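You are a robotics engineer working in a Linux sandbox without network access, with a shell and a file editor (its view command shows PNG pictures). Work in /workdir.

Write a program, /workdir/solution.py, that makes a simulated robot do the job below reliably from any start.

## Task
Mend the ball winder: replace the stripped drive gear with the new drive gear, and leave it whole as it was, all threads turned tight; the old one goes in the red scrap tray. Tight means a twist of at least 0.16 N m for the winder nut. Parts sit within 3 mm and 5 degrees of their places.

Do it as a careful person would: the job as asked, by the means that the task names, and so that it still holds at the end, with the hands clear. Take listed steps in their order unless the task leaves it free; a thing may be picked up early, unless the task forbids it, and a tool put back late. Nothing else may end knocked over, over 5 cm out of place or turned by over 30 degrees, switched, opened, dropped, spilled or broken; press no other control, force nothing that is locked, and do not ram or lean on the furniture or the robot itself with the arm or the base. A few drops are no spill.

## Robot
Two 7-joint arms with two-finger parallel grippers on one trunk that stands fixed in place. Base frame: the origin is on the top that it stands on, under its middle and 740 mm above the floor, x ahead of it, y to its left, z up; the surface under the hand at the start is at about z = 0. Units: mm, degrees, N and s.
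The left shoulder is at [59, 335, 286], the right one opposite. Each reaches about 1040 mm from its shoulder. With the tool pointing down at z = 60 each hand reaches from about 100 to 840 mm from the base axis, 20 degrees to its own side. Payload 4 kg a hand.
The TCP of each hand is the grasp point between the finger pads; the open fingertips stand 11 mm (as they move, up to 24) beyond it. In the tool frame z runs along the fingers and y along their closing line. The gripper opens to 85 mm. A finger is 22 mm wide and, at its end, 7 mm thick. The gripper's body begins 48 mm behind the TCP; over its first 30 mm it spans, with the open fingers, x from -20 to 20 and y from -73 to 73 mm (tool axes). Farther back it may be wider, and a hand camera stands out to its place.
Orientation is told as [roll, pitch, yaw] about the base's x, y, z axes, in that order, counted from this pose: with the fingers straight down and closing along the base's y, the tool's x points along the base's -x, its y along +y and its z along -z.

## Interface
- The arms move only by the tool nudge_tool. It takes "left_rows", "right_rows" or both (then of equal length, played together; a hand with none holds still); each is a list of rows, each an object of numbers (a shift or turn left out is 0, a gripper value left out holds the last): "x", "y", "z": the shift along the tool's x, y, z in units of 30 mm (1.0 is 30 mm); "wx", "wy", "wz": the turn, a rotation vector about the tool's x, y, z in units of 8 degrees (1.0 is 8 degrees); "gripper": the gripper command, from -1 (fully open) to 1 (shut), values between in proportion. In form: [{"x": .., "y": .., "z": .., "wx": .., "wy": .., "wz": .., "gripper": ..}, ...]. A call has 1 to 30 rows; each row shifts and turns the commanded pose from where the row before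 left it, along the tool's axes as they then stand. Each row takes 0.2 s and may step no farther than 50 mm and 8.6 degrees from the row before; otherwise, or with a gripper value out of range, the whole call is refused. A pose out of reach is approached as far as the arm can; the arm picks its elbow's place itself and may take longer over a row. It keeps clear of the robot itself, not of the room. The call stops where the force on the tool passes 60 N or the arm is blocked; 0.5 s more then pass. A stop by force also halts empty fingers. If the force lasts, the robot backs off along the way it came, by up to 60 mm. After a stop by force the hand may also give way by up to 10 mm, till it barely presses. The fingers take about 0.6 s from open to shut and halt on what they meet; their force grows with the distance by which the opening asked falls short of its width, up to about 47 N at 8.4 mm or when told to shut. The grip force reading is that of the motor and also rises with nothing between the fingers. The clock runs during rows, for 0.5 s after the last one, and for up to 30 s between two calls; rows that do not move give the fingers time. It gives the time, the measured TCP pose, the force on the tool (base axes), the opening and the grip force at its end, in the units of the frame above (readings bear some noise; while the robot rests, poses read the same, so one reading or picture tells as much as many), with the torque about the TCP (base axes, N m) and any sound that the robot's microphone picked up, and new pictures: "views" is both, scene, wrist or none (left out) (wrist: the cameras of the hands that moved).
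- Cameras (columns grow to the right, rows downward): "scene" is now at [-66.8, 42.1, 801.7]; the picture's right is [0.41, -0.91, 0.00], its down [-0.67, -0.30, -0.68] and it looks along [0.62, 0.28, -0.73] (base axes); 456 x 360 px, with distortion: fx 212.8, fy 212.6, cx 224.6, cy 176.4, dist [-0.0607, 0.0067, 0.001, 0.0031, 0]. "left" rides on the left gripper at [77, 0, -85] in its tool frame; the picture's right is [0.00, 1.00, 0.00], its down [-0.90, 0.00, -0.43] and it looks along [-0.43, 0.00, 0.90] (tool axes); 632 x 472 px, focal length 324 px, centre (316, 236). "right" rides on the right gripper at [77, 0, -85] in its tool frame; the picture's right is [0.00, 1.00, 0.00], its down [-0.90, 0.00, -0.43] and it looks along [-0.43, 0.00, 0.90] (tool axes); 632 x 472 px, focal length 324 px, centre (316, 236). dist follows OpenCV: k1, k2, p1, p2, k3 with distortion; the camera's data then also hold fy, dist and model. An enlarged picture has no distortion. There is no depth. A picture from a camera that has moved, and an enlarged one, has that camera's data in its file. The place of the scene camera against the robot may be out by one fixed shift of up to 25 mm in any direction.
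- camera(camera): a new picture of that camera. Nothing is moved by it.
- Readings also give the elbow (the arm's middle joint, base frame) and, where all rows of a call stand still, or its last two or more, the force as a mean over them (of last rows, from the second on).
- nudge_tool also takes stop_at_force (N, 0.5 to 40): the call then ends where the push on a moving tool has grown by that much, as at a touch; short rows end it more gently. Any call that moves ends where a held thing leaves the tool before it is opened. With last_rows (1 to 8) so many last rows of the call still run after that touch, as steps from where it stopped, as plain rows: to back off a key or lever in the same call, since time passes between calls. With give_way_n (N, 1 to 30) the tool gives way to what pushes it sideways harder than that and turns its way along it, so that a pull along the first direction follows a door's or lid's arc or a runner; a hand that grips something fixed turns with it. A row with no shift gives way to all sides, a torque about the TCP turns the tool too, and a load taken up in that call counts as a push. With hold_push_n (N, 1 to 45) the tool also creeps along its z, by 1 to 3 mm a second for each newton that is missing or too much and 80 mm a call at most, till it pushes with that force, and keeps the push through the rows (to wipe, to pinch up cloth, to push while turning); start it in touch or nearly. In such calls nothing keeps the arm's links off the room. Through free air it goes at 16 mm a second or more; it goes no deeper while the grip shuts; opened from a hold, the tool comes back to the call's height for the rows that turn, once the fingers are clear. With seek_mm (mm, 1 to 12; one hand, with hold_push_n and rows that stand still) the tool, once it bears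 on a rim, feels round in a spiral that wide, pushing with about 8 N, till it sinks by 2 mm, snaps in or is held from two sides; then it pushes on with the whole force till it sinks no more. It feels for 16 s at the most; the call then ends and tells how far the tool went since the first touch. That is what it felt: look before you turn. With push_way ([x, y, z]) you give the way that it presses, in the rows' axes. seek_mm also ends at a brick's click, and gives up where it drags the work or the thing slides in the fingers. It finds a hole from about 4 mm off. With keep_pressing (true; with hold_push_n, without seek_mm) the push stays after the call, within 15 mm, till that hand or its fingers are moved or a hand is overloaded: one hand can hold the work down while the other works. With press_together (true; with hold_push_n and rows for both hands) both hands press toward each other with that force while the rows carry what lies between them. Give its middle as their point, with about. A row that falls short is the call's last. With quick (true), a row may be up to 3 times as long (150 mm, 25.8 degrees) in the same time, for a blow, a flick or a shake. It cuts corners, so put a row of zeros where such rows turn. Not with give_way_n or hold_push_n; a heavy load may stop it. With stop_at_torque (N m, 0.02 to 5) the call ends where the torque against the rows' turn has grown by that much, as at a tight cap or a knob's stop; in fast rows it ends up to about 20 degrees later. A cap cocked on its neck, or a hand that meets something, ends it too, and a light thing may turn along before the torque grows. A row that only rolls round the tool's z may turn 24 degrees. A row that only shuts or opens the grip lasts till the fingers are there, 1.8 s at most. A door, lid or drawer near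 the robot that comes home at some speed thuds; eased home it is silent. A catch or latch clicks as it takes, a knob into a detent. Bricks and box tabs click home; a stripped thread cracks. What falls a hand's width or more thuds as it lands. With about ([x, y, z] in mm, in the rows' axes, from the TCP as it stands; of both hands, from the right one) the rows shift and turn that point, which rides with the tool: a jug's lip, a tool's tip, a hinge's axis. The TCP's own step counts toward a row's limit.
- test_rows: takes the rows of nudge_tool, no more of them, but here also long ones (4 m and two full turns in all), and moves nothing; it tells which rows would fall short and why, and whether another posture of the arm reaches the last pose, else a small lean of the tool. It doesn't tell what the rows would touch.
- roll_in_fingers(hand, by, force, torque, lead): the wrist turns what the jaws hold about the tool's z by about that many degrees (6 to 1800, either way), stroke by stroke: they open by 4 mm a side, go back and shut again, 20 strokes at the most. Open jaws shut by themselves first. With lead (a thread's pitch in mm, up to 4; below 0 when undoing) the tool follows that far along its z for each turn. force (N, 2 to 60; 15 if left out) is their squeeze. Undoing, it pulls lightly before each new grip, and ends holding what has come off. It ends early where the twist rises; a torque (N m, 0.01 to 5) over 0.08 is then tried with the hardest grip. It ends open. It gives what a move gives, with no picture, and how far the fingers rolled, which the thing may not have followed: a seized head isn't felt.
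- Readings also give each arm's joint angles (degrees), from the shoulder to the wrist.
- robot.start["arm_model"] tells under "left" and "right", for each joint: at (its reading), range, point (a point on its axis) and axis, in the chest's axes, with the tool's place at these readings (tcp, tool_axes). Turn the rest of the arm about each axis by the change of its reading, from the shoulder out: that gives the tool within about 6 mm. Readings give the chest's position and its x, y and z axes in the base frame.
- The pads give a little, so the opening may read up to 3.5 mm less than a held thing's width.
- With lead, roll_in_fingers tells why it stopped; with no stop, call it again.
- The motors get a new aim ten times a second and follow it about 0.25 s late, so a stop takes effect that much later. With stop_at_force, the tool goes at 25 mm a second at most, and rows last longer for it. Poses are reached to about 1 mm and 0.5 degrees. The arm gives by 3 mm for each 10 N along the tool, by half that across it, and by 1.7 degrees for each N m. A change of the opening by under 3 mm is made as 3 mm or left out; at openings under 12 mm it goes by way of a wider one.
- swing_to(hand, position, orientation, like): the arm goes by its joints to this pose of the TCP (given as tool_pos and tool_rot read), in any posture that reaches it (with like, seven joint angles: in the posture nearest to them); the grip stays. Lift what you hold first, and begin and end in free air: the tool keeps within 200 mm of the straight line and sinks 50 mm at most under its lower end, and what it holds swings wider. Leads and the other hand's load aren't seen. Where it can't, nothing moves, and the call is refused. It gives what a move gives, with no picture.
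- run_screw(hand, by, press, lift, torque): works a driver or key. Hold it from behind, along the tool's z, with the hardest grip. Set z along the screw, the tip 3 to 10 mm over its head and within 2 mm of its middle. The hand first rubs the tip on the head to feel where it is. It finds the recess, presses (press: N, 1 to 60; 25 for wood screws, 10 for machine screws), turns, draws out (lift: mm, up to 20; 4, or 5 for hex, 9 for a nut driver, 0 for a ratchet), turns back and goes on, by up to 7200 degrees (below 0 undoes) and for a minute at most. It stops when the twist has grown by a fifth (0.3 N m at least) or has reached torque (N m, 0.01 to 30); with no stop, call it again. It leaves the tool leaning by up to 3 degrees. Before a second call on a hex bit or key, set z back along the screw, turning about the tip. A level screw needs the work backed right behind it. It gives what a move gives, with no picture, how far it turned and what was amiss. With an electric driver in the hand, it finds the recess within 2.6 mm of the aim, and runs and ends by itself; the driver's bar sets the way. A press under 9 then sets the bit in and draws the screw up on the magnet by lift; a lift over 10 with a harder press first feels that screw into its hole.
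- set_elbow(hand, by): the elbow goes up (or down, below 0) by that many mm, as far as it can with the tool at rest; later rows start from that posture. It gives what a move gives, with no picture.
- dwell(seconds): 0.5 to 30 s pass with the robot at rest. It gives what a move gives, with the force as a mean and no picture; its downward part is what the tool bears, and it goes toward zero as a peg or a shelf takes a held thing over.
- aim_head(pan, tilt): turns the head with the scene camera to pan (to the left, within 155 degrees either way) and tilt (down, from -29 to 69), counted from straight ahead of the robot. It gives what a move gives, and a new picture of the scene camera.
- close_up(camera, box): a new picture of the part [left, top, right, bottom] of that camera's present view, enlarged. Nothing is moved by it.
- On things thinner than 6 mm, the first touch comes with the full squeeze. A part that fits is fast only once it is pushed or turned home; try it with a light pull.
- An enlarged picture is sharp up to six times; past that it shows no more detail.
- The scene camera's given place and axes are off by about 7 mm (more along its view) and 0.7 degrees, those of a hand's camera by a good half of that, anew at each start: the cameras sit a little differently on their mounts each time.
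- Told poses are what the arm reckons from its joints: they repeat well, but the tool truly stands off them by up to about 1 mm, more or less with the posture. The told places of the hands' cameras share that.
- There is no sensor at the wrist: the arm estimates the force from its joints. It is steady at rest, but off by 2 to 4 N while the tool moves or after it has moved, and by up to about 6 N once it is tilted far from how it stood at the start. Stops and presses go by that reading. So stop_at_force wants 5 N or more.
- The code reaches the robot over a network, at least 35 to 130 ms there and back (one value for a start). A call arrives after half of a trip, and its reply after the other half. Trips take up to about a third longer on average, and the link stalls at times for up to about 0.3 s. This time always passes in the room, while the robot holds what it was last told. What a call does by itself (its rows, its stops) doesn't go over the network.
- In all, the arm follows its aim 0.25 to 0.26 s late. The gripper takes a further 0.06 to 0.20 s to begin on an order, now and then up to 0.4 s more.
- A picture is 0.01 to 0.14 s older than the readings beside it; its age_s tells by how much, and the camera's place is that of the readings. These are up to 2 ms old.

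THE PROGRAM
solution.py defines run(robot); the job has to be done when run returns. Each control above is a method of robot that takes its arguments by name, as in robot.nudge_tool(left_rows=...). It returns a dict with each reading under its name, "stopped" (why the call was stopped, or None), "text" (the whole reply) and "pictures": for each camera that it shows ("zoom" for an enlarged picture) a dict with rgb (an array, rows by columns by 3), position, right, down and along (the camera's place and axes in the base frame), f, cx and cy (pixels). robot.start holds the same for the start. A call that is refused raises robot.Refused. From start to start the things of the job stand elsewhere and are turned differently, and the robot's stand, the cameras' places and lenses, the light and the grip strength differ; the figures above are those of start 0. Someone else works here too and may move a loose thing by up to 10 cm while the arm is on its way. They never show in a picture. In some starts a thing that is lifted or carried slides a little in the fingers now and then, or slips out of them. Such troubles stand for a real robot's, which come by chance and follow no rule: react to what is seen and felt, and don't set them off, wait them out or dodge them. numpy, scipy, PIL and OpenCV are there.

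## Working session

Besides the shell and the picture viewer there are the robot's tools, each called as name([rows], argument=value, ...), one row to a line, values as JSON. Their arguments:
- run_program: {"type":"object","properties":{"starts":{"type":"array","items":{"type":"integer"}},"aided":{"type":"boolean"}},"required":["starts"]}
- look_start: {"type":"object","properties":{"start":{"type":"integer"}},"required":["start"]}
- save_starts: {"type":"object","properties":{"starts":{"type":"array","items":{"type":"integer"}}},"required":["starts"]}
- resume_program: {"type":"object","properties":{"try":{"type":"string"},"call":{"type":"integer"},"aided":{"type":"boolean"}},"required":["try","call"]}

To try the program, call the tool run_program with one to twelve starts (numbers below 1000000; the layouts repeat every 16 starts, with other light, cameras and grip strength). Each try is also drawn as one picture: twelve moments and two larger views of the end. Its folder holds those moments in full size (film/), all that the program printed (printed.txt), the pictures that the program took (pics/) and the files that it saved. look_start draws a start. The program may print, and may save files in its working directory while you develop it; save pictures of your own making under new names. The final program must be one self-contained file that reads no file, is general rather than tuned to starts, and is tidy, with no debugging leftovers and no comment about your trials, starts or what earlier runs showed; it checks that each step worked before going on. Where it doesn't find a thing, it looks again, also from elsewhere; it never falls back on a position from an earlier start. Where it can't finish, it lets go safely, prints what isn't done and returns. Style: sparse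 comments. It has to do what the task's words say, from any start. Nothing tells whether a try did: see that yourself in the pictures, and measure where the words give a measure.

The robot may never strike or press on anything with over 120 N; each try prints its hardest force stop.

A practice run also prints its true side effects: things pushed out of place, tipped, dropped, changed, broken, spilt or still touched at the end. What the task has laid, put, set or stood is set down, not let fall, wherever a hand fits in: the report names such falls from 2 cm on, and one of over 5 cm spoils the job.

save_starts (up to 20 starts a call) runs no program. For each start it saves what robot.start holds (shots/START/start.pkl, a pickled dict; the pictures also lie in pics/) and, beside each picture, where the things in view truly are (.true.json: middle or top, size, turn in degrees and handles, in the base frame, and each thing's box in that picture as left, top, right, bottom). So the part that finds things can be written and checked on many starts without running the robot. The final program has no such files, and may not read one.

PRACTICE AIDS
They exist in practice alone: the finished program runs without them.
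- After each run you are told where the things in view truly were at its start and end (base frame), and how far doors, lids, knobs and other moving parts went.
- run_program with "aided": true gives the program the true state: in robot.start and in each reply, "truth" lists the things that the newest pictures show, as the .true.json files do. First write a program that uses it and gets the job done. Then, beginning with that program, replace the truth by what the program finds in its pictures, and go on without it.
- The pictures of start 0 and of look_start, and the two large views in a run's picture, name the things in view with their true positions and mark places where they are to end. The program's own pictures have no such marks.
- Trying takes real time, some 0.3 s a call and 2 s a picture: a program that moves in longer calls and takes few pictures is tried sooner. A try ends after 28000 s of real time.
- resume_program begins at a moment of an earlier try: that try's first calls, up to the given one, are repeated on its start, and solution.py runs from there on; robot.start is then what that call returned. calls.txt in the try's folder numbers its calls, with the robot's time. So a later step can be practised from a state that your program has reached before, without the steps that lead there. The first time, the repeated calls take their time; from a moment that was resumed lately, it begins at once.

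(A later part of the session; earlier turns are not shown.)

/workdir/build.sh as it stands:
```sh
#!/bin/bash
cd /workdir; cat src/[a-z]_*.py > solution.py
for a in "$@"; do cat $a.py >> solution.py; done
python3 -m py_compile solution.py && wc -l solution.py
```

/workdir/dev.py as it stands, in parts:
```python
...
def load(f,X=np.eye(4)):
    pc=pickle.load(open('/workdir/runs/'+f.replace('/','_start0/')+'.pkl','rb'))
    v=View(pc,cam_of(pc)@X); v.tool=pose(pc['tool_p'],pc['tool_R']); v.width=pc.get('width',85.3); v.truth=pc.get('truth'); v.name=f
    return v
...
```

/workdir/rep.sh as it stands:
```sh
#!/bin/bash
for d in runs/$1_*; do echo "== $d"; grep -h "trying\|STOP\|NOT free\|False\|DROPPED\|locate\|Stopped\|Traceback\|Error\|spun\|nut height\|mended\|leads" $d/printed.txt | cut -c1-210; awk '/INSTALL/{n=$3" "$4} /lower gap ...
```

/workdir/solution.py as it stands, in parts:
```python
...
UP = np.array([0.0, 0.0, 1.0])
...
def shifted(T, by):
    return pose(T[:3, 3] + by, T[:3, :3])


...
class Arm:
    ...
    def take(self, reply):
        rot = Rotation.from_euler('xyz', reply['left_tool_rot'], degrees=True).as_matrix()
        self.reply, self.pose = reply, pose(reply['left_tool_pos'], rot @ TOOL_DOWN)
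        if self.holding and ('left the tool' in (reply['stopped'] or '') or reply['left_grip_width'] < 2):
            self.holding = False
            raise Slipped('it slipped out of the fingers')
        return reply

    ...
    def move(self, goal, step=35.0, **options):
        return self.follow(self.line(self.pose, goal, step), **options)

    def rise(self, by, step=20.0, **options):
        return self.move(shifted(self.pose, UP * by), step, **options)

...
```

run_program(starts=[100,101,102,103,104,105,106,107,112,113,114,115])

```text
start 100: the program ran to its end; ended at 612 s after 353 calls; force stops 0; side effects: none; picture: runs/035_start100/film.png
truly, at the start (base frame, mm): new drive gear middle [836.0, 690.0, 34.0], turned -121.0 degrees; winder bridge middle [693.0, 453.0, 57.0], turned -135.0 degrees; winder crank middle [656.0, 415.0, 88.0], turned -135.0 degrees; winder bobbin middle [742.0, 502.0, 103.0], turned -135.0 degrees; stripped drive gear middle [672.0, 431.0, 54.0], turned -135.0 degrees; red scrap tray top [488.0, 247.0, 15.0], turned 45.0 degrees; winder board middle [651.0, 495.0, 11.0], turned -135.0 degrees; ball winder base middle [693.0, 453.0, 70.0], turned -135.0 degrees; scrap tray middle [488.0, 247.0, 22.0], turned -135.0 degrees
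truly, at the end (base frame, mm): new drive gear middle [672.0, 432.0, 54.0], turned -135.0 degrees; winder bridge middle [693.0, 453.0, 57.0], turned -135.0 degrees; winder crank middle [656.0, 416.0, 88.0], turned -135.0 degrees; winder bobbin middle [743.0, 503.0, 103.0], turned -135.0 degrees; winder nut middle [672.0, 432.0, 86.0], turned -70.0 degrees; stripped drive gear middle [488.0, 248.0, 38.0], turned -135.0 degrees; red scrap tray top [488.0, 248.0, 15.0], turned 45.0 degrees; winder board middle [651.0, 495.0, 11.0], turned -135.0 degrees; ball winder base middle [693.0, 453.0, 70.0], turned -135.0 degrees; scrap tray middle [488.0, 248.0, 22.0], turned -135.0 degrees
bobbin: it slipped out of the fingers; trying again
The winder is mended.

start 101: the program ran to its end; ended at 589 s after 322 calls; force stops 0; side effects: none; picture: runs/035_start101/film.png
truly, at the start (base frame, mm): new drive gear middle [791.0, 693.0, 34.0], turned -50.0 degrees; winder bridge middle [693.0, 453.0, 57.0], turned -135.0 degrees; winder crank middle [656.0, 415.0, 88.0], turned -135.0 degrees; winder bobbin middle [742.0, 502.0, 103.0], turned -135.0 degrees; winder nut middle [672.0, 431.0, 86.0], turned -135.0 degrees; stripped drive gear middle [672.0, 431.0, 54.0], turned -135.0 degrees; red scrap tray top [488.0, 247.0, 15.0], turned 45.0 degrees; winder board middle [651.0, 495.0, 11.0], turned -135.0 degrees; scrap tray middle [488.0, 247.0, 22.0], turned -135.0 degrees
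truly, at the end (base frame, mm): new drive gear middle [672.0, 431.0, 54.0], turned -46.0 degrees; winder bridge middle [693.0, 453.0, 57.0], turned -135.0 degrees; winder crank middle [655.0, 415.0, 88.0], turned -136.0 degrees; winder bobbin middle [742.0, 502.0, 103.0], turned -135.0 degrees; winder nut middle [671.0, 431.0, 86.0], turned -58.0 degrees; stripped drive gear middle [489.0, 248.0, 38.0], turned -135.0 degrees; red scrap tray top [488.0, 247.0, 15.0], turned 45.0 degrees; winder board middle [651.0, 495.0, 11.0], turned -135.0 degrees; ball winder base middle [693.0, 452.0, 70.0], turned -135.0 degrees; scrap tray middle [488.0, 247.0, 22.0], turned -135.0 degrees
The winder is mended.

start 102: the program ran to its end; ended at 575 s after 322 calls; force stops 0; side effects: none; picture: runs/035_start102/film.png
truly, at the start (base frame, mm): new drive gear middle [909.0, 629.0, 34.0], turned 101.0 degrees; winder bridge middle [693.0, 453.0, 57.0], turned -135.0 degrees; winder crank middle [656.0, 415.0, 88.0], turned -135.0 degrees; winder bobbin middle [742.0, 502.0, 103.0], turned -135.0 degrees; winder nut middle [672.0, 431.0, 86.0], turned -135.0 degrees; stripped drive gear middle [672.0, 431.0, 54.0], turned -135.0 degrees; red scrap tray top [488.0, 247.0, 15.0], turned 45.0 degrees; scrap tray middle [488.0, 247.0, 22.0], turned -135.0 degrees; winder board middle [651.0, 495.0, 11.0], turned -135.0 degrees; ball winder base middle [693.0, 453.0, 70.0], turned -135.0 degrees
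truly, at the end (base frame, mm): new drive gear middle [672.0, 431.0, 54.0], turned 135.0 degrees; winder bridge middle [693.0, 452.0, 57.0], turned -135.0 degrees; winder crank middle [656.0, 415.0, 88.0], turned -135.0 degrees; winder bobbin middle [742.0, 502.0, 103.0], turned -135.0 degrees; winder nut middle [672.0, 431.0, 86.0], turned -57.0 degrees; stripped drive gear middle [489.0, 248.0, 38.0], turned -135.0 degrees; red scrap tray top [488.0, 247.0, 15.0], turned 45.0 degrees; winder board middle [651.0, 495.0, 11.0], turned -135.0 degrees; ball winder base middle [693.0, 452.0, 70.0], turned -135.0 degrees; scrap tray middle [488.0, 247.0, 22.0], turned -135.0 degrees
The winder is mended.

start 103: the program ran to its end; ended at 584 s after 311 calls; force stops 0; side effects: none; picture: runs/035_start103/film.png
truly, at the start (base frame, mm): new drive gear middle [885.0, 598.0, 34.0], turned -129.0 degrees; winder bridge middle [693.0, 453.0, 57.0], turned -135.0 degrees; winder crank middle [656.0, 415.0, 88.0], turned -135.0 degrees; winder bobbin middle [742.0, 502.0, 103.0], turned -135.0 degrees; winder nut middle [672.0, 431.0, 86.0], turned -135.0 degrees; stripped drive gear middle [672.0, 431.0, 54.0], turned -135.0 degrees; red scrap tray top [488.0, 247.0, 15.0], turned 45.0 degrees; scrap tray middle [488.0, 247.0, 22.0], turned -135.0 degrees; winder board middle [651.0, 495.0, 11.0], turned -135.0 degrees; ball winder base middle [693.0, 453.0, 70.0], turned -135.0 degrees
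truly, at the end (base frame, mm): new drive gear middle [671.0, 431.0, 54.0], turned -135.0 degrees; winder bridge middle [693.0, 453.0, 57.0], turned -135.0 degrees; winder crank middle [656.0, 415.0, 88.0], turned -135.0 degrees; winder bobbin middle [743.0, 502.0, 103.0], turned -135.0 degrees; winder nut middle [671.0, 431.0, 86.0], turned -63.0 degrees; stripped drive gear middle [489.0, 248.0, 38.0], turned -135.0 degrees; red scrap tray top [488.0, 247.0, 15.0], turned 45.0 degrees; winder board middle [651.0, 495.0, 11.0], turned -135.0 degrees; ball winder base middle [693.0, 452.0, 70.0], turned -135.0 degrees; scrap tray middle [488.0, 247.0, 22.0], turned -135.0 degrees
The winder is mended.

start 104: the program ran to its end; ended at 708 s after 372 calls; force stops 0; side effects: none; picture: runs/035_start104/film.png
truly, at the start (base frame, mm): new drive gear middle [824.0, 706.0, 34.0], turned -66.0 degrees; winder bridge middle [693.0, 453.0, 57.0], turned -135.0 degrees; winder crank middle [656.0, 415.0, 88.0], turned -135.0 degrees; winder bobbin middle [742.0, 502.0, 103.0], turned -135.0 degrees; winder nut middle [672.0, 431.0, 86.0], turned -135.0 degrees; stripped drive gear middle [672.0, 431.0, 54.0], turned -135.0 degrees; red scrap tray top [488.0, 247.0, 15.0], turned 45.0 degrees; scrap tray middle [488.0, 247.0, 22.0], turned -135.0 degrees; winder board middle [651.0, 495.0, 11.0], turned -135.0 degrees; ball winder base middle [693.0, 453.0, 70.0], turned -135.0 degrees
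truly, at the end (base frame, mm): new drive gear middle [672.0, 431.0, 54.0], turned -44.0 degrees; winder bridge middle [693.0, 452.0, 57.0], turned -135.0 degrees; winder crank middle [657.0, 414.0, 88.0], turned -134.0 degrees; winder bobbin middle [743.0, 501.0, 103.0], turned 135.0 degrees; winder nut middle [672.0, 431.0, 86.0], turned -61.0 degrees; stripped drive gear middle [488.0, 247.0, 38.0], turned -135.0 degrees; red scrap tray top [488.0, 247.0, 15.0], turned 45.0 degrees; winder board middle [651.0, 495.0, 11.0], turned -135.0 degrees; ball winder base middle [693.0, 452.0, 70.0], turned -135.0 degrees; scrap tray middle [488.0, 247.0, 22.0], turned -135.0 degrees
bobbin: it slipped out of the fingers; trying again
The winder is mended.

start 105: the program ran to its end; ended at 682 s after 390 calls; force stops 0; side effects: none; picture: runs/035_start105/film.png
truly, at the start (base frame, mm): new drive gear middle [911.0, 661.0, 34.0], turned 80.0 degrees; winder bridge middle [693.0, 453.0, 57.0], turned -135.0 degrees; winder crank middle [656.0, 415.0, 88.0], turned -135.0 degrees; winder bobbin middle [742.0, 502.0, 103.0], turned -135.0 degrees; winder nut middle [672.0, 431.0, 86.0], turned -135.0 degrees; stripped drive gear middle [672.0, 431.0, 54.0], turned -135.0 degrees; red scrap tray top [488.0, 247.0, 15.0], turned 45.0 degrees; winder board middle [651.0, 495.0, 11.0], turned -135.0 degrees; ball winder base middle [693.0, 453.0, 70.0], turned -135.0 degrees; scrap tray middle [488.0, 247.0, 22.0], turned -135.0 degrees
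truly, at the end (base frame, mm): new drive gear middle [672.0, 431.0, 54.0], turned 45.0 degrees; winder bridge middle [693.0, 453.0, 57.0], turned -135.0 degrees; winder crank middle [655.0, 415.0, 88.0], turned -136.0 degrees; winder bobbin middle [743.0, 502.0, 103.0], turned -135.0 degrees; winder nut middle [672.0, 431.0, 86.0], turned -33.0 degrees; stripped drive gear middle [488.0, 247.0, 38.0], turned -135.0 degrees; red scrap tray top [488.0, 247.0, 15.0], turned 45.0 degrees; winder board middle [651.0, 495.0, 11.0], turned -135.0 degrees; ball winder base middle [693.0, 452.0, 70.0], turned -135.0 degrees; scrap tray middle [488.0, 247.0, 22.0], turned -135.0 degrees
bridge: the bridge does not go onto the winder; trying again
The winder is mended.

start 106: the program ran to its end; ended at 550 s after 311 calls; force stops 0; side effects: none; picture: runs/035_start106/film.png
truly, at the start (base frame, mm): new drive gear middle [871.0, 645.0, 34.0], turned -64.0 degrees; winder bridge middle [658.0, 488.0, 57.0], turned -135.0 degrees; winder crank middle [620.0, 450.0, 88.0], turned -135.0 degrees; winder bobbin middle [707.0, 537.0, 103.0], turned -135.0 degrees; winder nut middle [636.0, 467.0, 86.0], turned -135.0 degrees; stripped drive gear middle [636.0, 467.0, 54.0], turned -135.0 degrees; red scrap tray top [453.0, 283.0, 15.0], turned 45.0 degrees; scrap tray middle [453.0, 283.0, 22.0], turned -135.0 degrees; winder board middle [615.0, 530.0, 11.0], turned -135.0 degrees; ball winder base middle [658.0, 488.0, 70.0], turned -135.0 degrees
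truly, at the end (base frame, mm): new drive gear middle [637.0, 467.0, 54.0], turned -45.0 degrees; winder bridge middle [658.0, 488.0, 57.0], turned -135.0 degrees; winder crank middle [621.0, 450.0, 88.0], turned -135.0 degrees; winder bobbin middle [707.0, 538.0, 103.0], turned -135.0 degrees; winder nut middle [636.0, 467.0, 86.0], turned -66.0 degrees; stripped drive gear middle [453.0, 283.0, 38.0], turned -135.0 degrees; red scrap tray top [453.0, 283.0, 15.0], turned 45.0 degrees; winder board middle [615.0, 530.0, 11.0], turned -135.0 degrees; ball winder base middle [658.0, 488.0, 70.0], turned -135.0 degrees; scrap tray middle [453.0, 283.0, 22.0], turned -135.0 degrees
The winder is mended.

start 107: the program ran to its end; ended at 586 s after 322 calls; force stops 0; side effects: none; picture: runs/035_start107/film.png
truly, at the start (base frame, mm): new drive gear middle [840.0, 711.0, 34.0], turned 95.0 degrees; winder bridge middle [693.0, 453.0, 57.0], turned -135.0 degrees; winder crank middle [656.0, 415.0, 88.0], turned -135.0 degrees; winder bobbin middle [742.0, 502.0, 103.0], turned -135.0 degrees; winder nut middle [672.0, 431.0, 86.0], turned -135.0 degrees; stripped drive gear middle [672.0, 431.0, 54.0], turned -135.0 degrees; red scrap tray top [488.0, 247.0, 15.0], turned 45.0 degrees; winder board middle [651.0, 495.0, 11.0], turned -135.0 degrees; ball winder base middle [693.0, 453.0, 70.0], turned -135.0 degrees
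truly, at the end (base frame, mm): new drive gear middle [672.0, 431.0, 54.0], turned 45.0 degrees; winder bridge middle [693.0, 452.0, 57.0], turned -135.0 degrees; winder crank middle [656.0, 415.0, 88.0], turned -134.0 degrees; winder bobbin middle [743.0, 502.0, 103.0], turned -135.0 degrees; winder nut middle [672.0, 431.0, 86.0], turned -60.0 degrees; stripped drive gear middle [489.0, 247.0, 38.0], turned -135.0 degrees; red scrap tray top [488.0, 248.0, 15.0], turned 45.0 degrees; winder board middle [651.0, 495.0, 11.0], turned -135.0 degrees; ball winder base middle [693.0, 452.0, 70.0], turned -135.0 degrees; scrap tray middle [488.0, 248.0, 22.0], turned -135.0 degrees
The winder is mended.

start 112: the program ran to its end; ended at 648 s after 381 calls; force stops 0; side effects: none; picture: runs/035_start112/film.png
truly, at the start (base frame, mm): new drive gear middle [892.0, 602.0, 34.0], turned 140.0 degrees; winder bridge middle [693.0, 453.0, 57.0], turned -135.0 degrees; winder crank middle [656.0, 415.0, 88.0], turned -135.0 degrees; winder bobbin middle [742.0, 502.0, 103.0], turned -135.0 degrees; winder nut middle [672.0, 431.0, 86.0], turned -135.0 degrees; stripped drive gear middle [672.0, 431.0, 54.0], turned -135.0 degrees; red scrap tray top [488.0, 247.0, 15.0], turned 45.0 degrees; winder board middle [651.0, 495.0, 11.0], turned -135.0 degrees; ball winder base middle [693.0, 453.0, 70.0], turned -135.0 degrees; scrap tray middle [488.0, 247.0, 22.0], turned -135.0 degrees
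truly, at the end (base frame, mm): new drive gear middle [673.0, 431.0, 54.0], turned 135.0 degrees; winder bridge middle [694.0, 452.0, 57.0], turned -135.0 degrees; winder crank middle [657.0, 415.0, 88.0], turned -135.0 degrees; winder bobbin middle [744.0, 502.0, 103.0], turned -135.0 degrees; winder nut middle [672.0, 431.0, 86.0], turned -48.0 degrees; stripped drive gear middle [489.0, 248.0, 38.0], turned -135.0 degrees; red scrap tray top [488.0, 248.0, 15.0], turned 45.0 degrees; winder board middle [651.0, 495.0, 11.0], turned -135.0 degrees; ball winder base middle [694.0, 452.0, 70.0], turned -135.0 degrees; scrap tray middle [488.0, 248.0, 22.0], turned -135.0 degrees
new drive gear: it slipped out of the fingers; trying again
The winder is mended.

start 113: the program ran to its end; ended at 579 s after 319 calls; force stops 0; side effects: none; picture: runs/035_start113/film.png
truly, at the start (base frame, mm): new drive gear middle [844.0, 699.0, 34.0], turned 71.0 degrees; winder bridge middle [693.0, 453.0, 57.0], turned -135.0 degrees; winder crank middle [656.0, 415.0, 88.0], turned -135.0 degrees; winder bobbin middle [742.0, 502.0, 103.0], turned -135.0 degrees; winder nut middle [672.0, 431.0, 86.0], turned -135.0 degrees; stripped drive gear middle [672.0, 431.0, 54.0], turned -135.0 degrees; red scrap tray top [488.0, 247.0, 15.0], turned 45.0 degrees; winder board middle [651.0, 495.0, 11.0], turned -135.0 degrees; ball winder base middle [693.0, 453.0, 70.0], turned -135.0 degrees; scrap tray middle [488.0, 247.0, 22.0], turned -135.0 degrees
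truly, at the end (base frame, mm): new drive gear middle [672.0, 431.0, 54.0], turned 45.0 degrees; winder bridge middle [693.0, 453.0, 57.0], turned -135.0 degrees; winder crank middle [656.0, 415.0, 88.0], turned -135.0 degrees; winder bobbin middle [743.0, 502.0, 103.0], turned -135.0 degrees; winder nut middle [672.0, 431.0, 86.0], turned -62.0 degrees; stripped drive gear middle [489.0, 247.0, 38.0], turned -135.0 degrees; red scrap tray top [488.0, 248.0, 15.0], turned 45.0 degrees; winder board middle [651.0, 495.0, 11.0], turned -135.0 degrees; ball winder base middle [693.0, 453.0, 70.0], turned -135.0 degrees; scrap tray middle [488.0, 248.0, 22.0], turned -135.0 degrees
The winder is mended.

start 114: the program ran to its end; ended at 341 s after 181 calls; force stops 0; side effects: none; picture: runs/035_start114/film.png
truly, at the start (base frame, mm): new drive gear middle [810.0, 699.0, 34.0], turned -29.0 degrees; winder bridge middle [693.0, 453.0, 57.0], turned -135.0 degrees; winder crank middle [656.0, 415.0, 88.0], turned -135.0 degrees; winder bobbin middle [742.0, 502.0, 103.0], turned -135.0 degrees; winder nut middle [672.0, 431.0, 86.0], turned -135.0 degrees; stripped drive gear middle [672.0, 431.0, 54.0], turned -135.0 degrees; red scrap tray top [488.0, 247.0, 15.0], turned 45.0 degrees; winder board middle [651.0, 495.0, 11.0], turned -135.0 degrees; ball winder base middle [693.0, 453.0, 70.0], turned -135.0 degrees; scrap tray middle [488.0, 247.0, 22.0], turned -135.0 degrees
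truly, at the end (base frame, mm): new drive gear middle [810.0, 699.0, 34.0], turned -29.0 degrees; winder bridge middle [408.0, 385.0, 17.0], turned -135.0 degrees; winder crank middle [545.0, 574.0, 34.0], turned -135.0 degrees; winder bobbin middle [658.0, 630.0, 49.0], turned -135.0 degrees; winder nut middle [580.0, 510.0, 19.0], turned 0.0 degrees; stripped drive gear middle [489.0, 246.0, 38.0], turned -129.0 degrees; red scrap tray top [488.0, 247.0, 15.0], turned 45.0 degrees; winder board middle [650.0, 495.0, 11.0], turned -135.0 degrees; ball winder base middle [692.0, 452.0, 70.0], turned -135.0 degrees; scrap tray middle [488.0, 247.0, 22.0], turned -135.0 degrees
stripped drive gear: the stripped drive gear does not go into the tray; trying again
Stopped: there is no room to lay the stripped drive gear down. Not done: put the stripped gear in the tray; fit the new drive gear; fit the bridge; fit the crank; fit and tighten the nut; fit the bobbin; check the tray.

start 115: the program ran to its end; ended at 701 s after 398 calls; force stops 0; side effects: none; picture: runs/035_start115/film.png
truly, at the start (base frame, mm): new drive gear middle [918.0, 651.0, 34.0], turned 142.0 degrees; winder bridge middle [693.0, 453.0, 57.0], turned -135.0 degrees; winder crank middle [656.0, 415.0, 88.0], turned -135.0 degrees; winder bobbin middle [742.0, 502.0, 103.0], turned -135.0 degrees; winder nut middle [672.0, 431.0, 86.0], turned -135.0 degrees; stripped drive gear middle [672.0, 431.0, 54.0], turned -135.0 degrees; red scrap tray top [488.0, 247.0, 15.0], turned 45.0 degrees; scrap tray middle [488.0, 247.0, 22.0], turned -135.0 degrees; winder board middle [651.0, 495.0, 11.0], turned -135.0 degrees; ball winder base middle [693.0, 453.0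, 70.0], turned -135.0 degrees
truly, at the end (base frame, mm): new drive gear middle [672.0, 431.0, 54.0], turned 135.0 degrees; winder bridge middle [694.0, 452.0, 57.0], turned -135.0 degrees; winder crank middle [657.0, 415.0, 88.0], turned -135.0 degrees; winder bobbin middle [743.0, 502.0, 103.0], turned -135.0 degrees; winder nut middle [672.0, 431.0, 86.0], turned -61.0 degrees; stripped drive gear middle [489.0, 248.0, 38.0], turned -135.0 degrees; red scrap tray top [488.0, 248.0, 15.0], turned 45.0 degrees; winder board middle [651.0, 495.0, 11.0], turned -135.0 degrees; ball winder base middle [693.0, 452.0, 70.0], turned -135.0 degrees; scrap tray middle [488.0, 248.0, 22.0], turned -135.0 degrees
bridge: the bridge does not go onto the winder; trying again
The winder is mended.
```

```bash
cd /workdir; ls runs/035_start114 runs/035_start114/pics | tail -30; tail -50 runs/035_start114/calls.txt | tr '\n' ';'
```

```text
132_left.json
132_left.png
133_zoom.json
133_zoom.png
137_left.json
137_left.png
138_zoom.json
138_zoom.png
147_left.json
147_left.png
153_left.json
153_left.png
154_zoom.json
154_zoom.png
158_left.json
158_left.png
166_left.json
166_left.png
171_left.json
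171_left.png
176_left.json
176_left.png
184_left.json
184_left.png
191_left.json
191_left.png
197_left.json
197_left.png
204_left.json
204_left.png
132 272.9 s nudge_tool;133 275.7 s nudge_tool;134 280.4 s nudge_tool;135 281.4 s dwell;136 281.5 s camera;137 283.5 s nudge_tool;138 285.3 s nudge_tool;139 286.9 s nudge_tool;140 287.9 s dwell;141 288.0 s camera;142 290.3 s nudge_tool;143 291.3 s nudge_tool;144 292.3 s dwell;145 292.4 s camera;146 294.8 s nudge_tool;147 295.7 s nudge_tool;148 296.9 s nudge_tool;149 300.3 s nudge_tool;150 304.6 s nudge_tool;151 305.7 s dwell;152 305.7 s camera;153 307.2 s nudge_tool;154 308.5 s nudge_tool;155 309.2 s nudge_tool;156 310.2 s nudge_tool;157 310.9 s nudge_tool;158 312.0 s dwell;159 312.1 s camera;160 314.1 s nudge_tool;161 314.9 s nudge_tool;162 315.9 s nudge_tool;163 316.8 s nudge_tool;164 317.9 s dwell;165 318.0 s camera;166 319.9 s nudge_tool;167 320.7 s nudge_tool;168 321.6 s nudge_tool;169 322.4 s nudge_tool;170 323.5 s dwell;171 323.5 s camera;172 325.5 s nudge_tool;173 326.3 s nudge_tool;174 327.2 s nudge_tool;175 328.4 s nudge_tool;176 333.5 s nudge_tool;177 334.5 s nudge_tool;178 336.1 s nudge_tool;179 337.8 s nudge_tool;180 339.7 s nudge_tool;181 341.4 s swing_to;
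```

View /workdir/runs/035_start114/film.png

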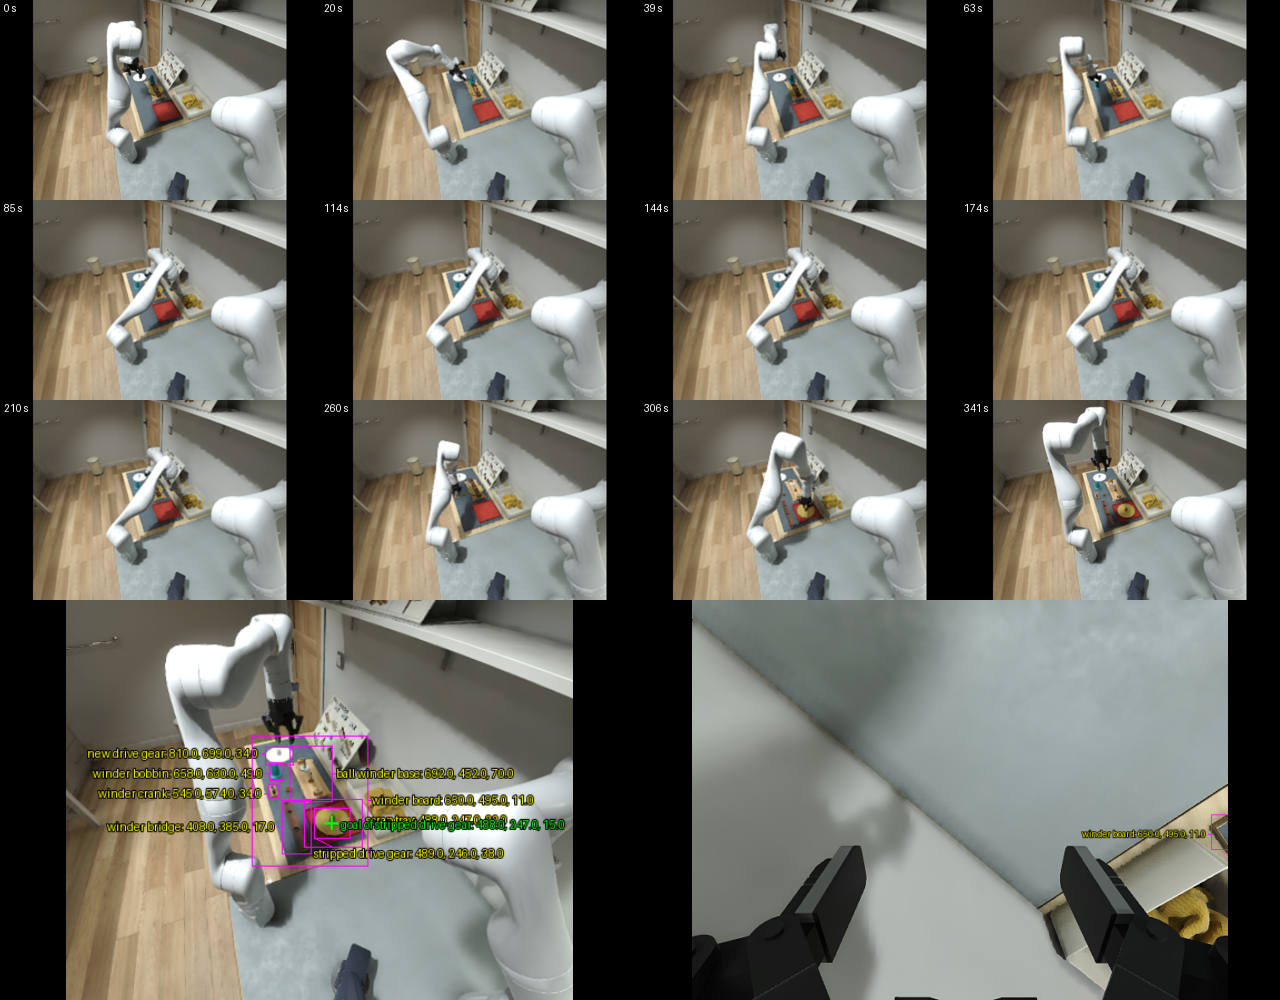

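```bash
cd /workdir && python3 -c "
import cv2,numpy as np
a=[cv2.imread('runs/035_start114/pics/%03d_left.png'%k) for k in (176,184,191,204)]
cv2.imwrite('/tmp/m.jpg',np.vstack([np.hstack(a[:2]),np.hstack(a[2:])]))"; ./build.sh dbg
```

```text
1851 solution.py
```

View /tmp/m.jpg

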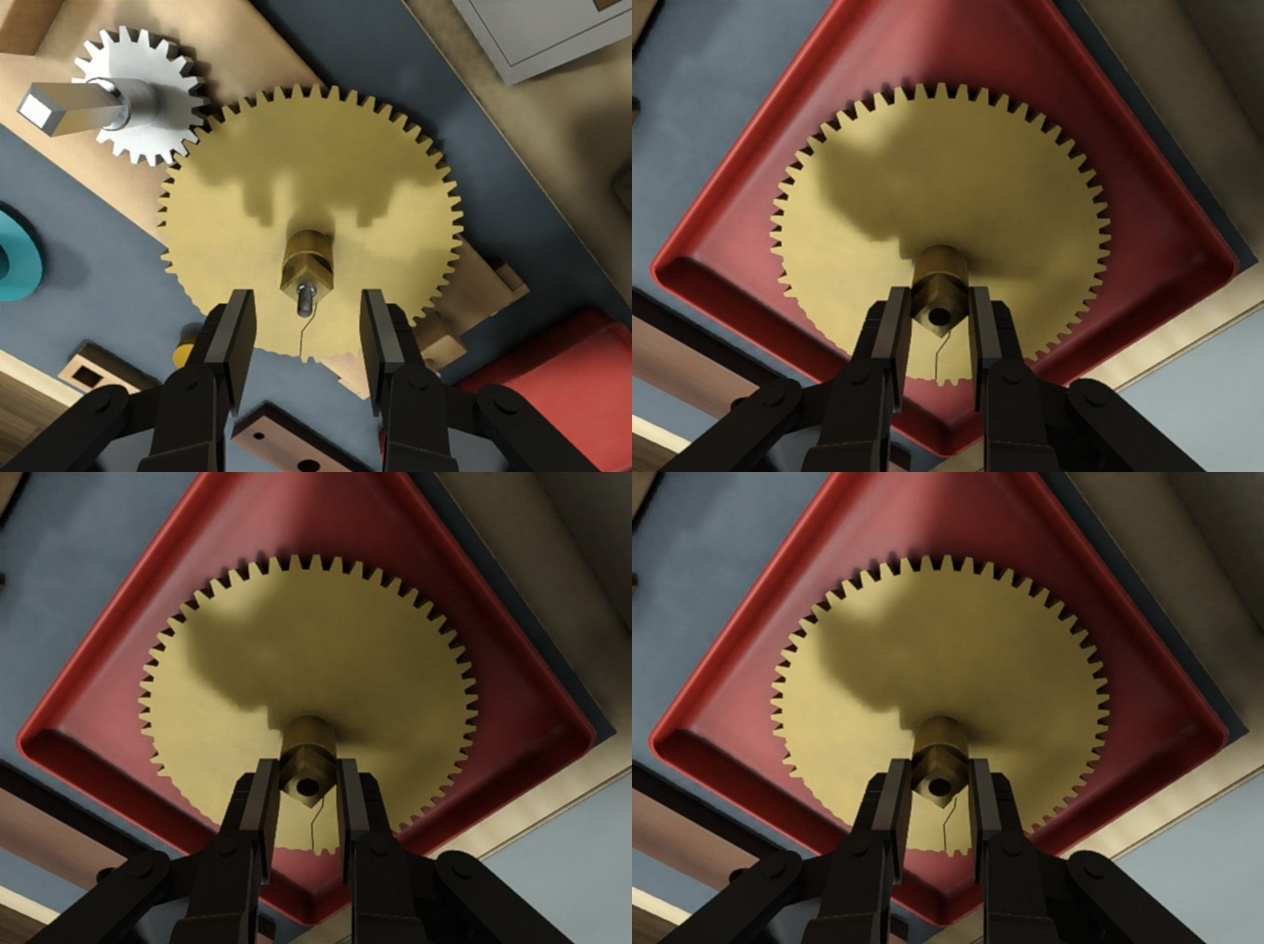

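run_program(starts=[114,105,115], aided=true)

```text
start 114: the program ran to its end; ended at 769 s after 396 calls; force stops 0; side effects: none; picture: runs/036_start114/film.png
truly, at the start (base frame, mm): new drive gear middle [810.0, 699.0, 34.0], turned -29.0 degrees; winder bridge middle [693.0, 453.0, 57.0], turned -135.0 degrees; winder crank middle [656.0, 415.0, 88.0], turned -135.0 degrees; winder bobbin middle [742.0, 502.0, 103.0], turned -135.0 degrees; winder nut middle [672.0, 431.0, 86.0], turned -135.0 degrees; stripped drive gear middle [672.0, 431.0, 54.0], turned -135.0 degrees; red scrap tray top [488.0, 247.0, 15.0], turned 45.0 degrees; winder board middle [651.0, 495.0, 11.0], turned -135.0 degrees; ball winder base middle [693.0, 453.0, 70.0], turned -135.0 degrees; scrap tray middle [488.0, 247.0, 22.0], turned -135.0 degrees
truly, at the end (base frame, mm): new drive gear middle [672.0, 430.0, 54.0], turned -45.0 degrees; winder bridge middle [693.0, 452.0, 57.0], turned -135.0 degrees; winder crank middle [656.0, 414.0, 88.0], turned -135.0 degrees; winder bobbin middle [742.0, 501.0, 103.0], turned -135.0 degrees; winder nut middle [672.0, 430.0, 86.0], turned 59.0 degrees; stripped drive gear middle [488.0, 247.0, 38.0], turned -135.0 degrees; red scrap tray top [488.0, 247.0, 15.0], turned 45.0 degrees; winder board middle [651.0, 495.0, 11.0], turned -135.0 degrees; ball winder base middle [693.0, 451.0, 70.0], turned -135.0 degrees; scrap tray middle [488.0, 247.0, 22.0], turned -135.0 degrees
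                                                                                                                                                                                                                                                                                                                                                                                                                                                                                                                                                                                                                                                                                                                                                                                                                                                                                                                                                                                                                                                                                                                                                                                                                                                                                                                                                                                                                                                                                                                                                                                                                                                                                                                                                                                                                                                                                                                                                                                                                                                                                                                                                                                                                                                                                                                                                                                                                                                                                                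                                                                                                  .

start 105: the program ran to its end; ended at 588 s after 308 calls; force stops 0; side effects: none; picture: runs/036_start105/film.png
truly, at the start (base frame, mm): new drive gear middle [911.0, 661.0, 34.0], turned 80.0 degrees; winder bridge middle [693.0, 453.0, 57.0], turned -135.0 degrees; winder crank middle [656.0, 415.0, 88.0], turned -135.0 degrees; winder bobbin middle [742.0, 502.0, 103.0], turned -135.0 degrees; winder nut middle [672.0, 431.0, 86.0], turned -135.0 degrees; stripped drive gear middle [672.0, 431.0, 54.0], turned -135.0 degrees; red scrap tray top [488.0, 247.0, 15.0], turned 45.0 degrees; winder board middle [651.0, 495.0, 11.0], turned -135.0 degrees; ball winder base middle [693.0, 453.0, 70.0], turned -135.0 degrees; scrap tray middle [488.0, 247.0, 22.0], turned -135.0 degrees
truly, at the end (base frame, mm): new drive gear middle [672.0, 432.0, 54.0], turned 45.0 degrees; winder bridge middle [693.0, 453.0, 57.0], turned -135.0 degrees; winder crank middle [656.0, 416.0, 88.0], turned -135.0 degrees; winder bobbin middle [742.0, 502.0, 103.0], turned -135.0 degrees; winder nut middle [671.0, 432.0, 86.0], turned -57.0 degrees; stripped drive gear middle [489.0, 248.0, 38.0], turned -135.0 degrees; red scrap tray top [488.0, 247.0, 15.0], turned 45.0 degrees; winder board middle [651.0, 495.0, 11.0], turned -135.0 degrees; ball winder base middle [693.0, 453.0, 70.0], turned -135.0 degrees; scrap tray middle [488.0, 247.0, 22.0], turned -135.0 degrees
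                                                                                                                                                                                                                                                                                                                                                                                                                                                                                                                                                                                                                                                                                                                                                                                                                                                                                                                                                                                                                                                                                                                                                                                                                                                                                                                                                                                                                                                                                                                                                                                                                                                                                                                                                                                                                                                                                                                                                                                                                                                                                                                                                                                                                                                                                                                                                                                                                                                                                                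                                                                                                  .

start 115: the program ran to its end; ended at 649 s after 357 calls; force stops 0; side effects: none; picture: runs/036_start115/film.png
truly, at the start (base frame, mm): new drive gear middle [918.0, 651.0, 34.0], turned 142.0 degrees; winder bridge middle [693.0, 453.0, 57.0], turned -135.0 degrees; winder crank middle [656.0, 415.0, 88.0], turned -135.0 degrees; winder bobbin middle [742.0, 502.0, 103.0], turned -135.0 degrees; winder nut middle [672.0, 431.0, 86.0], turned -135.0 degrees; stripped drive gear middle [672.0, 431.0, 54.0], turned -135.0 degrees; red scrap tray top [488.0, 247.0, 15.0], turned 45.0 degrees; scrap tray middle [488.0, 247.0, 22.0], turned -135.0 degrees; winder board middle [651.0, 495.0, 11.0], turned -135.0 degrees; ball winder base middle [693.0, 453.0, 70.0], turned -135.0 degrees
truly, at the end (base frame, mm): new drive gear middle [673.0, 431.0, 54.0], turned 135.0 degrees; winder bridge middle [694.0, 453.0, 57.0], turned -135.0 degrees; winder crank middle [657.0, 415.0, 88.0], turned -135.0 degrees; winder bobbin middle [743.0, 502.0, 103.0], turned -135.0 degrees; winder nut middle [672.0, 431.0, 86.0], turned -32.0 degrees; stripped drive gear middle [489.0, 247.0, 38.0], turned -135.0 degrees; red scrap tray top [488.0, 248.0, 15.0], turned 45.0 degrees; winder board middle [651.0, 495.0, 11.0], turned -135.0 degrees; ball winder base middle [694.0, 452.0, 70.0], turned -135.0 degrees; scrap tray middle [488.0, 248.0, 22.0], turned -135.0 degrees
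                                                                                                                                                                                                                                                                                                                                                                                                                                                                                                                                                                                                                                                                                                                                                                                                                                                                                                                                                                                                                                                                                                                                                                                                                                                                                                                                                                                                                                                                                                                                                                                                                                                                                                                                                                                                                                                                                                                                                                                                                                                                                                                                                                                                                                                                                                                                                                                                                                                                                                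                                                                                                  .
```

```bash
cd /workdir && ./rep.sh 036 | grep -v "nut height\|spun\|wrench\|twist at" | cut -c1-200; awk '/DISCARD/,/PUT_ON new/' runs/036_start114/printed.txt | cut -c1-200 | head -60
```

```text
== runs/036_start105
The winder is mended.
== runs/036_start114
 277.0    STOP stopped in row 8 (left hand): the held thing left the tool; the commanded pose is now the   F [0.3, 0.2, 0.4] g 18.0  []
bridge: it slipped out of the fingers; trying again
 293.9    locate bridge True [-5.72 -3.61 56.12 -3.28  0.4   0.26] mounted False spot [-1. -1.] ERR [-6.42 -0.17  7.8 ] yaw -0.0 tilt 20
bridge: the bridge is not between the fingers; trying again
 353.7    locate bridge True [-0.59 -0.6  39.66 -0.18  0.03 -0.04] mounted True spot [-7. -2.] ERR [-2.02  0.39  0.35] yaw -0.3 tilt 0
The winder is mended.
   miss bobbin   743.5    lower gap 4.6 F [-0.9, 0.8, 7.3] lateral [ 0.71 -0.01]
== runs/036_start115
 319.7    STOP stopped in row 7 (left hand): the force on the tool changed by as much as was asked; the c  F [-0.4, -1.1, -2.6] g 22.4  []
 378.7    STOP stopped in row 5 (left hand): the force on the tool changed by as much as was asked; the c  F [-0.8, 0.0, -1.8] g 42.0  []
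The winder is mended.
   miss new drive  320.6    lower gap 45.2 F [-0.5, -0.5, -2.8] lateral [ 0.03 -0.1 ]
   miss bridge   359.6    lower gap 3.9 F [-4.2, -1.7, 6.0] lateral [-0.28 -0.23]
   miss bridge   364.9    lower gap 2.8 F [-3.2, -1.6, 3.6] lateral [ 0.69 -0.31]
   miss bridge   371.1    lower gap 4.3 F [-3.7, -1.7, 7.1] lateral [ 0.41 -0.78]
   miss bridge   379.6    lower gap 9.1 F [-3.1, -0.5, -4.1] lateral [-0.91  0.85]
   miss crank   419.2    lower gap 3.0 F [-5.0, -1.1, 6.9] lateral [-0.41 -0.34]
   miss nut   452.3    lower gap 4.3 F [-4.0, -1.0, 7.7] lateral [ 0.64 -0.38]
 420.6 DISCARD stripped drive gear 
 425.9 LOOK L31 [-290.54    0.29   68.21] roll 11 slack 291 cpu 101.8
 425.9    held stripped drive gear True 0.74 change [-0.05 -0.16  0.04] [-0.02  0.29 -0.  ] ERR [-1.43  0.42  1.52] yaw -0.7 tilt 0
 425.9    conv scrap tray True score 0.74 seen 503 paint 0.70 share 0.36 [-289.18   -2.03    0.43    0.02    0.05    0.09]
 425.9    measure scrap tray True [-289.18   -2.03    0.43    0.02    0.05    0.09] ERR [-0.7   0.43  1.12] yaw -0.2 tilt 0
 426.9       moved True to z 68.2 err [ 0.37  0.52 -0.2 ] 0.19 F [0.0, 0.1, -1.6]
 429.7    lower gap 0.2 F [0.7, 1.3, 3.7] lateral [-0.3  -0.24]
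 429.7    release width 24.1
 433.5 LOOK L32 [-290.03   -2.33   82.81] roll 12 slack 287 cpu 101.9
 433.5    conv stripped drive gear True score 0.75 seen 607 paint 0.91 share 0.90 [-289.53   -2.7     4.35   -0.12    0.14   -0.34]
 433.5    measure stripped drive gear True [-289.53   -2.7     4.35   -0.12    0.14   -0.34] ERR [-1.   -0.2   1.04] yaw -0.6 tilt 0
 433.5 PUT_ON new drive gear 
```

```bash
cd /workdir && ./build.sh && cat >> solution.py <<'EOF'

def run(robot):
    import pickle
    class F: start=pickle.load(open('/workdir/shots/2/start.pkl','rb'))
    arm=Arm(F); arm.robot=robot; arm.take(robot.start)
    def J(tag): r=arm.reply; print(tag,r['time'],r['left_tool_pos'],r['left_ft_force'],(r['stopped'] or '')[:30])
    J('start'); print(arm.reply['left_joint angles'])
    top=arm.pose; goal=shifted(top,-UP*20)
    for step,force in ((3.5,11),(3.5,11),(2,11),(3.5,14),(5,12),(3.5,8)):
        print('--',step,force)
        for k in range(4):
            ok=arm.move(goal,step,stop_at_force=force); J(' down')
            if ok: break
        arm.rise(35); J(' up'); arm.move(top); arm.take(robot.dwell(seconds=.5)); J(' top')
    goal=shifted(top,-UP*32)
    for k in range(4):
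        ok=arm.move(goal,3.5 if k==0 else 1.4,stop_at_force=11); J(' touch')
    print(arm.reply['text'][:900])
EOF
```

```text
1767 solution.py
```

resume_program(try="035_start114", call=159, aided=true)

```text
start 114: the program ran to its end; ended at 366 s after 46 calls; force stops 0; side effects: bw worn is still touched; picture: runs/037_start114/film.png
truly, at the start (base frame, mm): new drive gear middle [810.0, 699.0, 34.0], turned -29.0 degrees; winder bridge middle [693.0, 453.0, 57.0], turned -135.0 degrees; winder crank middle [656.0, 415.0, 88.0], turned -135.0 degrees; winder bobbin middle [742.0, 502.0, 103.0], turned -135.0 degrees; winder nut middle [672.0, 431.0, 86.0], turned -135.0 degrees; stripped drive gear middle [672.0, 431.0, 54.0], turned -135.0 degrees; red scrap tray top [488.0, 247.0, 15.0], turned 45.0 degrees; winder board middle [651.0, 495.0, 11.0], turned -135.0 degrees; ball winder base middle [693.0, 453.0, 70.0], turned -135.0 degrees; scrap tray middle [488.0, 247.0, 22.0], turned -135.0 degrees
truly, at the end (base frame, mm): new drive gear middle [810.0, 699.0, 34.0], turned -29.0 degrees; winder bridge middle [408.0, 385.0, 17.0], turned -135.0 degrees; stripped drive gear middle [489.0, 247.0, 38.0], turned -127.0 degrees; red scrap tray top [488.0, 247.0, 15.0], turned 45.0 degrees; scrap tray middle [488.0, 247.0, 22.0], turned -135.0 degrees; yellow baby jumper middle [681.0, 84.0, 29.0], its own corners (two of the hem, then the upper outer ends) [[702.0, 163.0, 6.0], [649.0, -41.0, 9.0], [738.0, 69.0, 8.0], [731.0, 74.0, 5.0]], the middle of its top edge [747.0, 98.0, 19.0], 21% lying open; finishing basket middle [672.0, 71.0, 40.0], turned -135.0 degrees; ball winder base middle [692.0, 452.0, 70.0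], turned -135.0 degrees; winder board middle [650.0, 495.0, 11.0], turned -135.0 degrees
 246.1, 77.0] [-0.2, 0.2, 1.2] stopped in row 4 (left hand): 
 down 339.0 [486.8, 246.5, 76.8] [-0.4, -0.2, 1.5] stopped in row 4 (left hand): 
 down 340.5 [487.3, 246.4, 76.8] [-0.2, -0.1, 1.1] stopped in row 4 (left hand): 
 down 341.8 [487.6, 246.5, 76.9] [-0.6, -0.8, 2.6] stopped in row 4 (left hand): 
 up 342.8 [486.8, 246.2, 111.8] [0.5, 0.4, -2.0] 
 top 344.6 [486.8, 246.8, 78.4] [0.6, 0.7, -1.1] 
-- 5 12
 down 345.9 [487.8, 246.8, 76.8] [1.0, 1.3, 0.4] stopped in row 3 (left hand): 
 down 347.0 [487.3, 246.8, 76.8] [1.0, 1.2, 0.6] stopped in row 3 (left hand): 
 down 348.2 [487.6, 246.7, 76.8] [-0.1, 1.0, 1.5] stopped in row 3 (left hand): 
 down 349.3 [487.4, 246.8, 76.8] [0.4, 0.5, 0.7] stopped in row 3 (left hand): 
 up 350.3 [486.8, 247.1, 111.8] [-0.6, -0.3, -0.4] 
 top 352.1 [486.9, 245.6, 78.2] [0.7, 0.1, -0.3] 
-- 3.5 8
 down 353.4 [486.8, 245.9, 76.6] [1.3, -0.6, -0.6] stopped in row 3 (left hand): 
 down 354.5 [487.3, 245.8, 76.6] [1.0, 0.2, -1.0] stopped in row 3 (left hand): 
 down 355.7 [486.6, 246.1, 76.7] [0.4, 0.9, -1.1] stopped in row 3 (left hand): 
 down 356.8 [487.1, 246.0, 76.5] [0.7, 0.5, 0.4] stopped in row 3 (left hand): 
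 up 357.8 [486.2, 245.8, 111.3] [0.3, 2.0, -1.8] 
 top 359.6 [486.3, 246.4, 78.8] [1.4, 0.8, -1.0] 
 touch 360.9 [486.8, 246.5, 76.7] [1.8, -0.1, 0.2] stopped in row 4 (left hand): 
 touch 362.5 [486.7, 246.4, 76.8] [1.6, 0.8, -0.8] stopped in row 5 (left hand): 
 touch 364.1 [487.0, 246.5, 76.7] [1.9, 0.8, 0.5] stopped in row 5 (left hand): 
 touch 365.8 [486.8, 246.6, 76.7] [1.5, 0.8, -0.7] stopped in row 5 (left hand): 
time: 365.8
left_tool_pos: [486.8, 246.6, 76.7]
left_tool_rot: [0.6, 0.0, 179.8]
left_ft_force: [1.5, 0.8, -0.7]
left_ft_torque: [-0.11, 0.11, -0.05]
left_grip_width: 22.3
left_grip_force: 37.2
left_joint angles: [15.7, 34.5, 7.5, 107.2, -7.8, 38.6, -3.2]
left_elbow: [292.1, 271.0, 632.1]
right_tool_pos: [363.9, -257.8, 244.3]
right_tool_rot: [0.0, -0.1, 0.0]
right_ft_force: [0.5, -0.3, -1.8]
right_ft_torque: [-0.02, 0.1, -0.07]
right_grip_width: 85.3
right_grip_force: 0.2
right_joint angles: [-106.1, -42.2, -74.3, 112.3, -40.6, 83.4, -137.6]
right_elbow: [130.1, -51.1, 592.9]
left joints allow a turn about the tool's z of: [240.0, -220.0]
chest position: [0.1, -0.1, 285.7]
chest axes: [[1.0, 0.0, 0.0], [0.0, 1.0, 0.0], [0.0, 0.0, 1.0]]
head pan, tilt: [25.0, 47.0]
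stopped in row 5 (left hand): the force on the tool changed by as much as was asked; the commanded pose now lies on the row'
```

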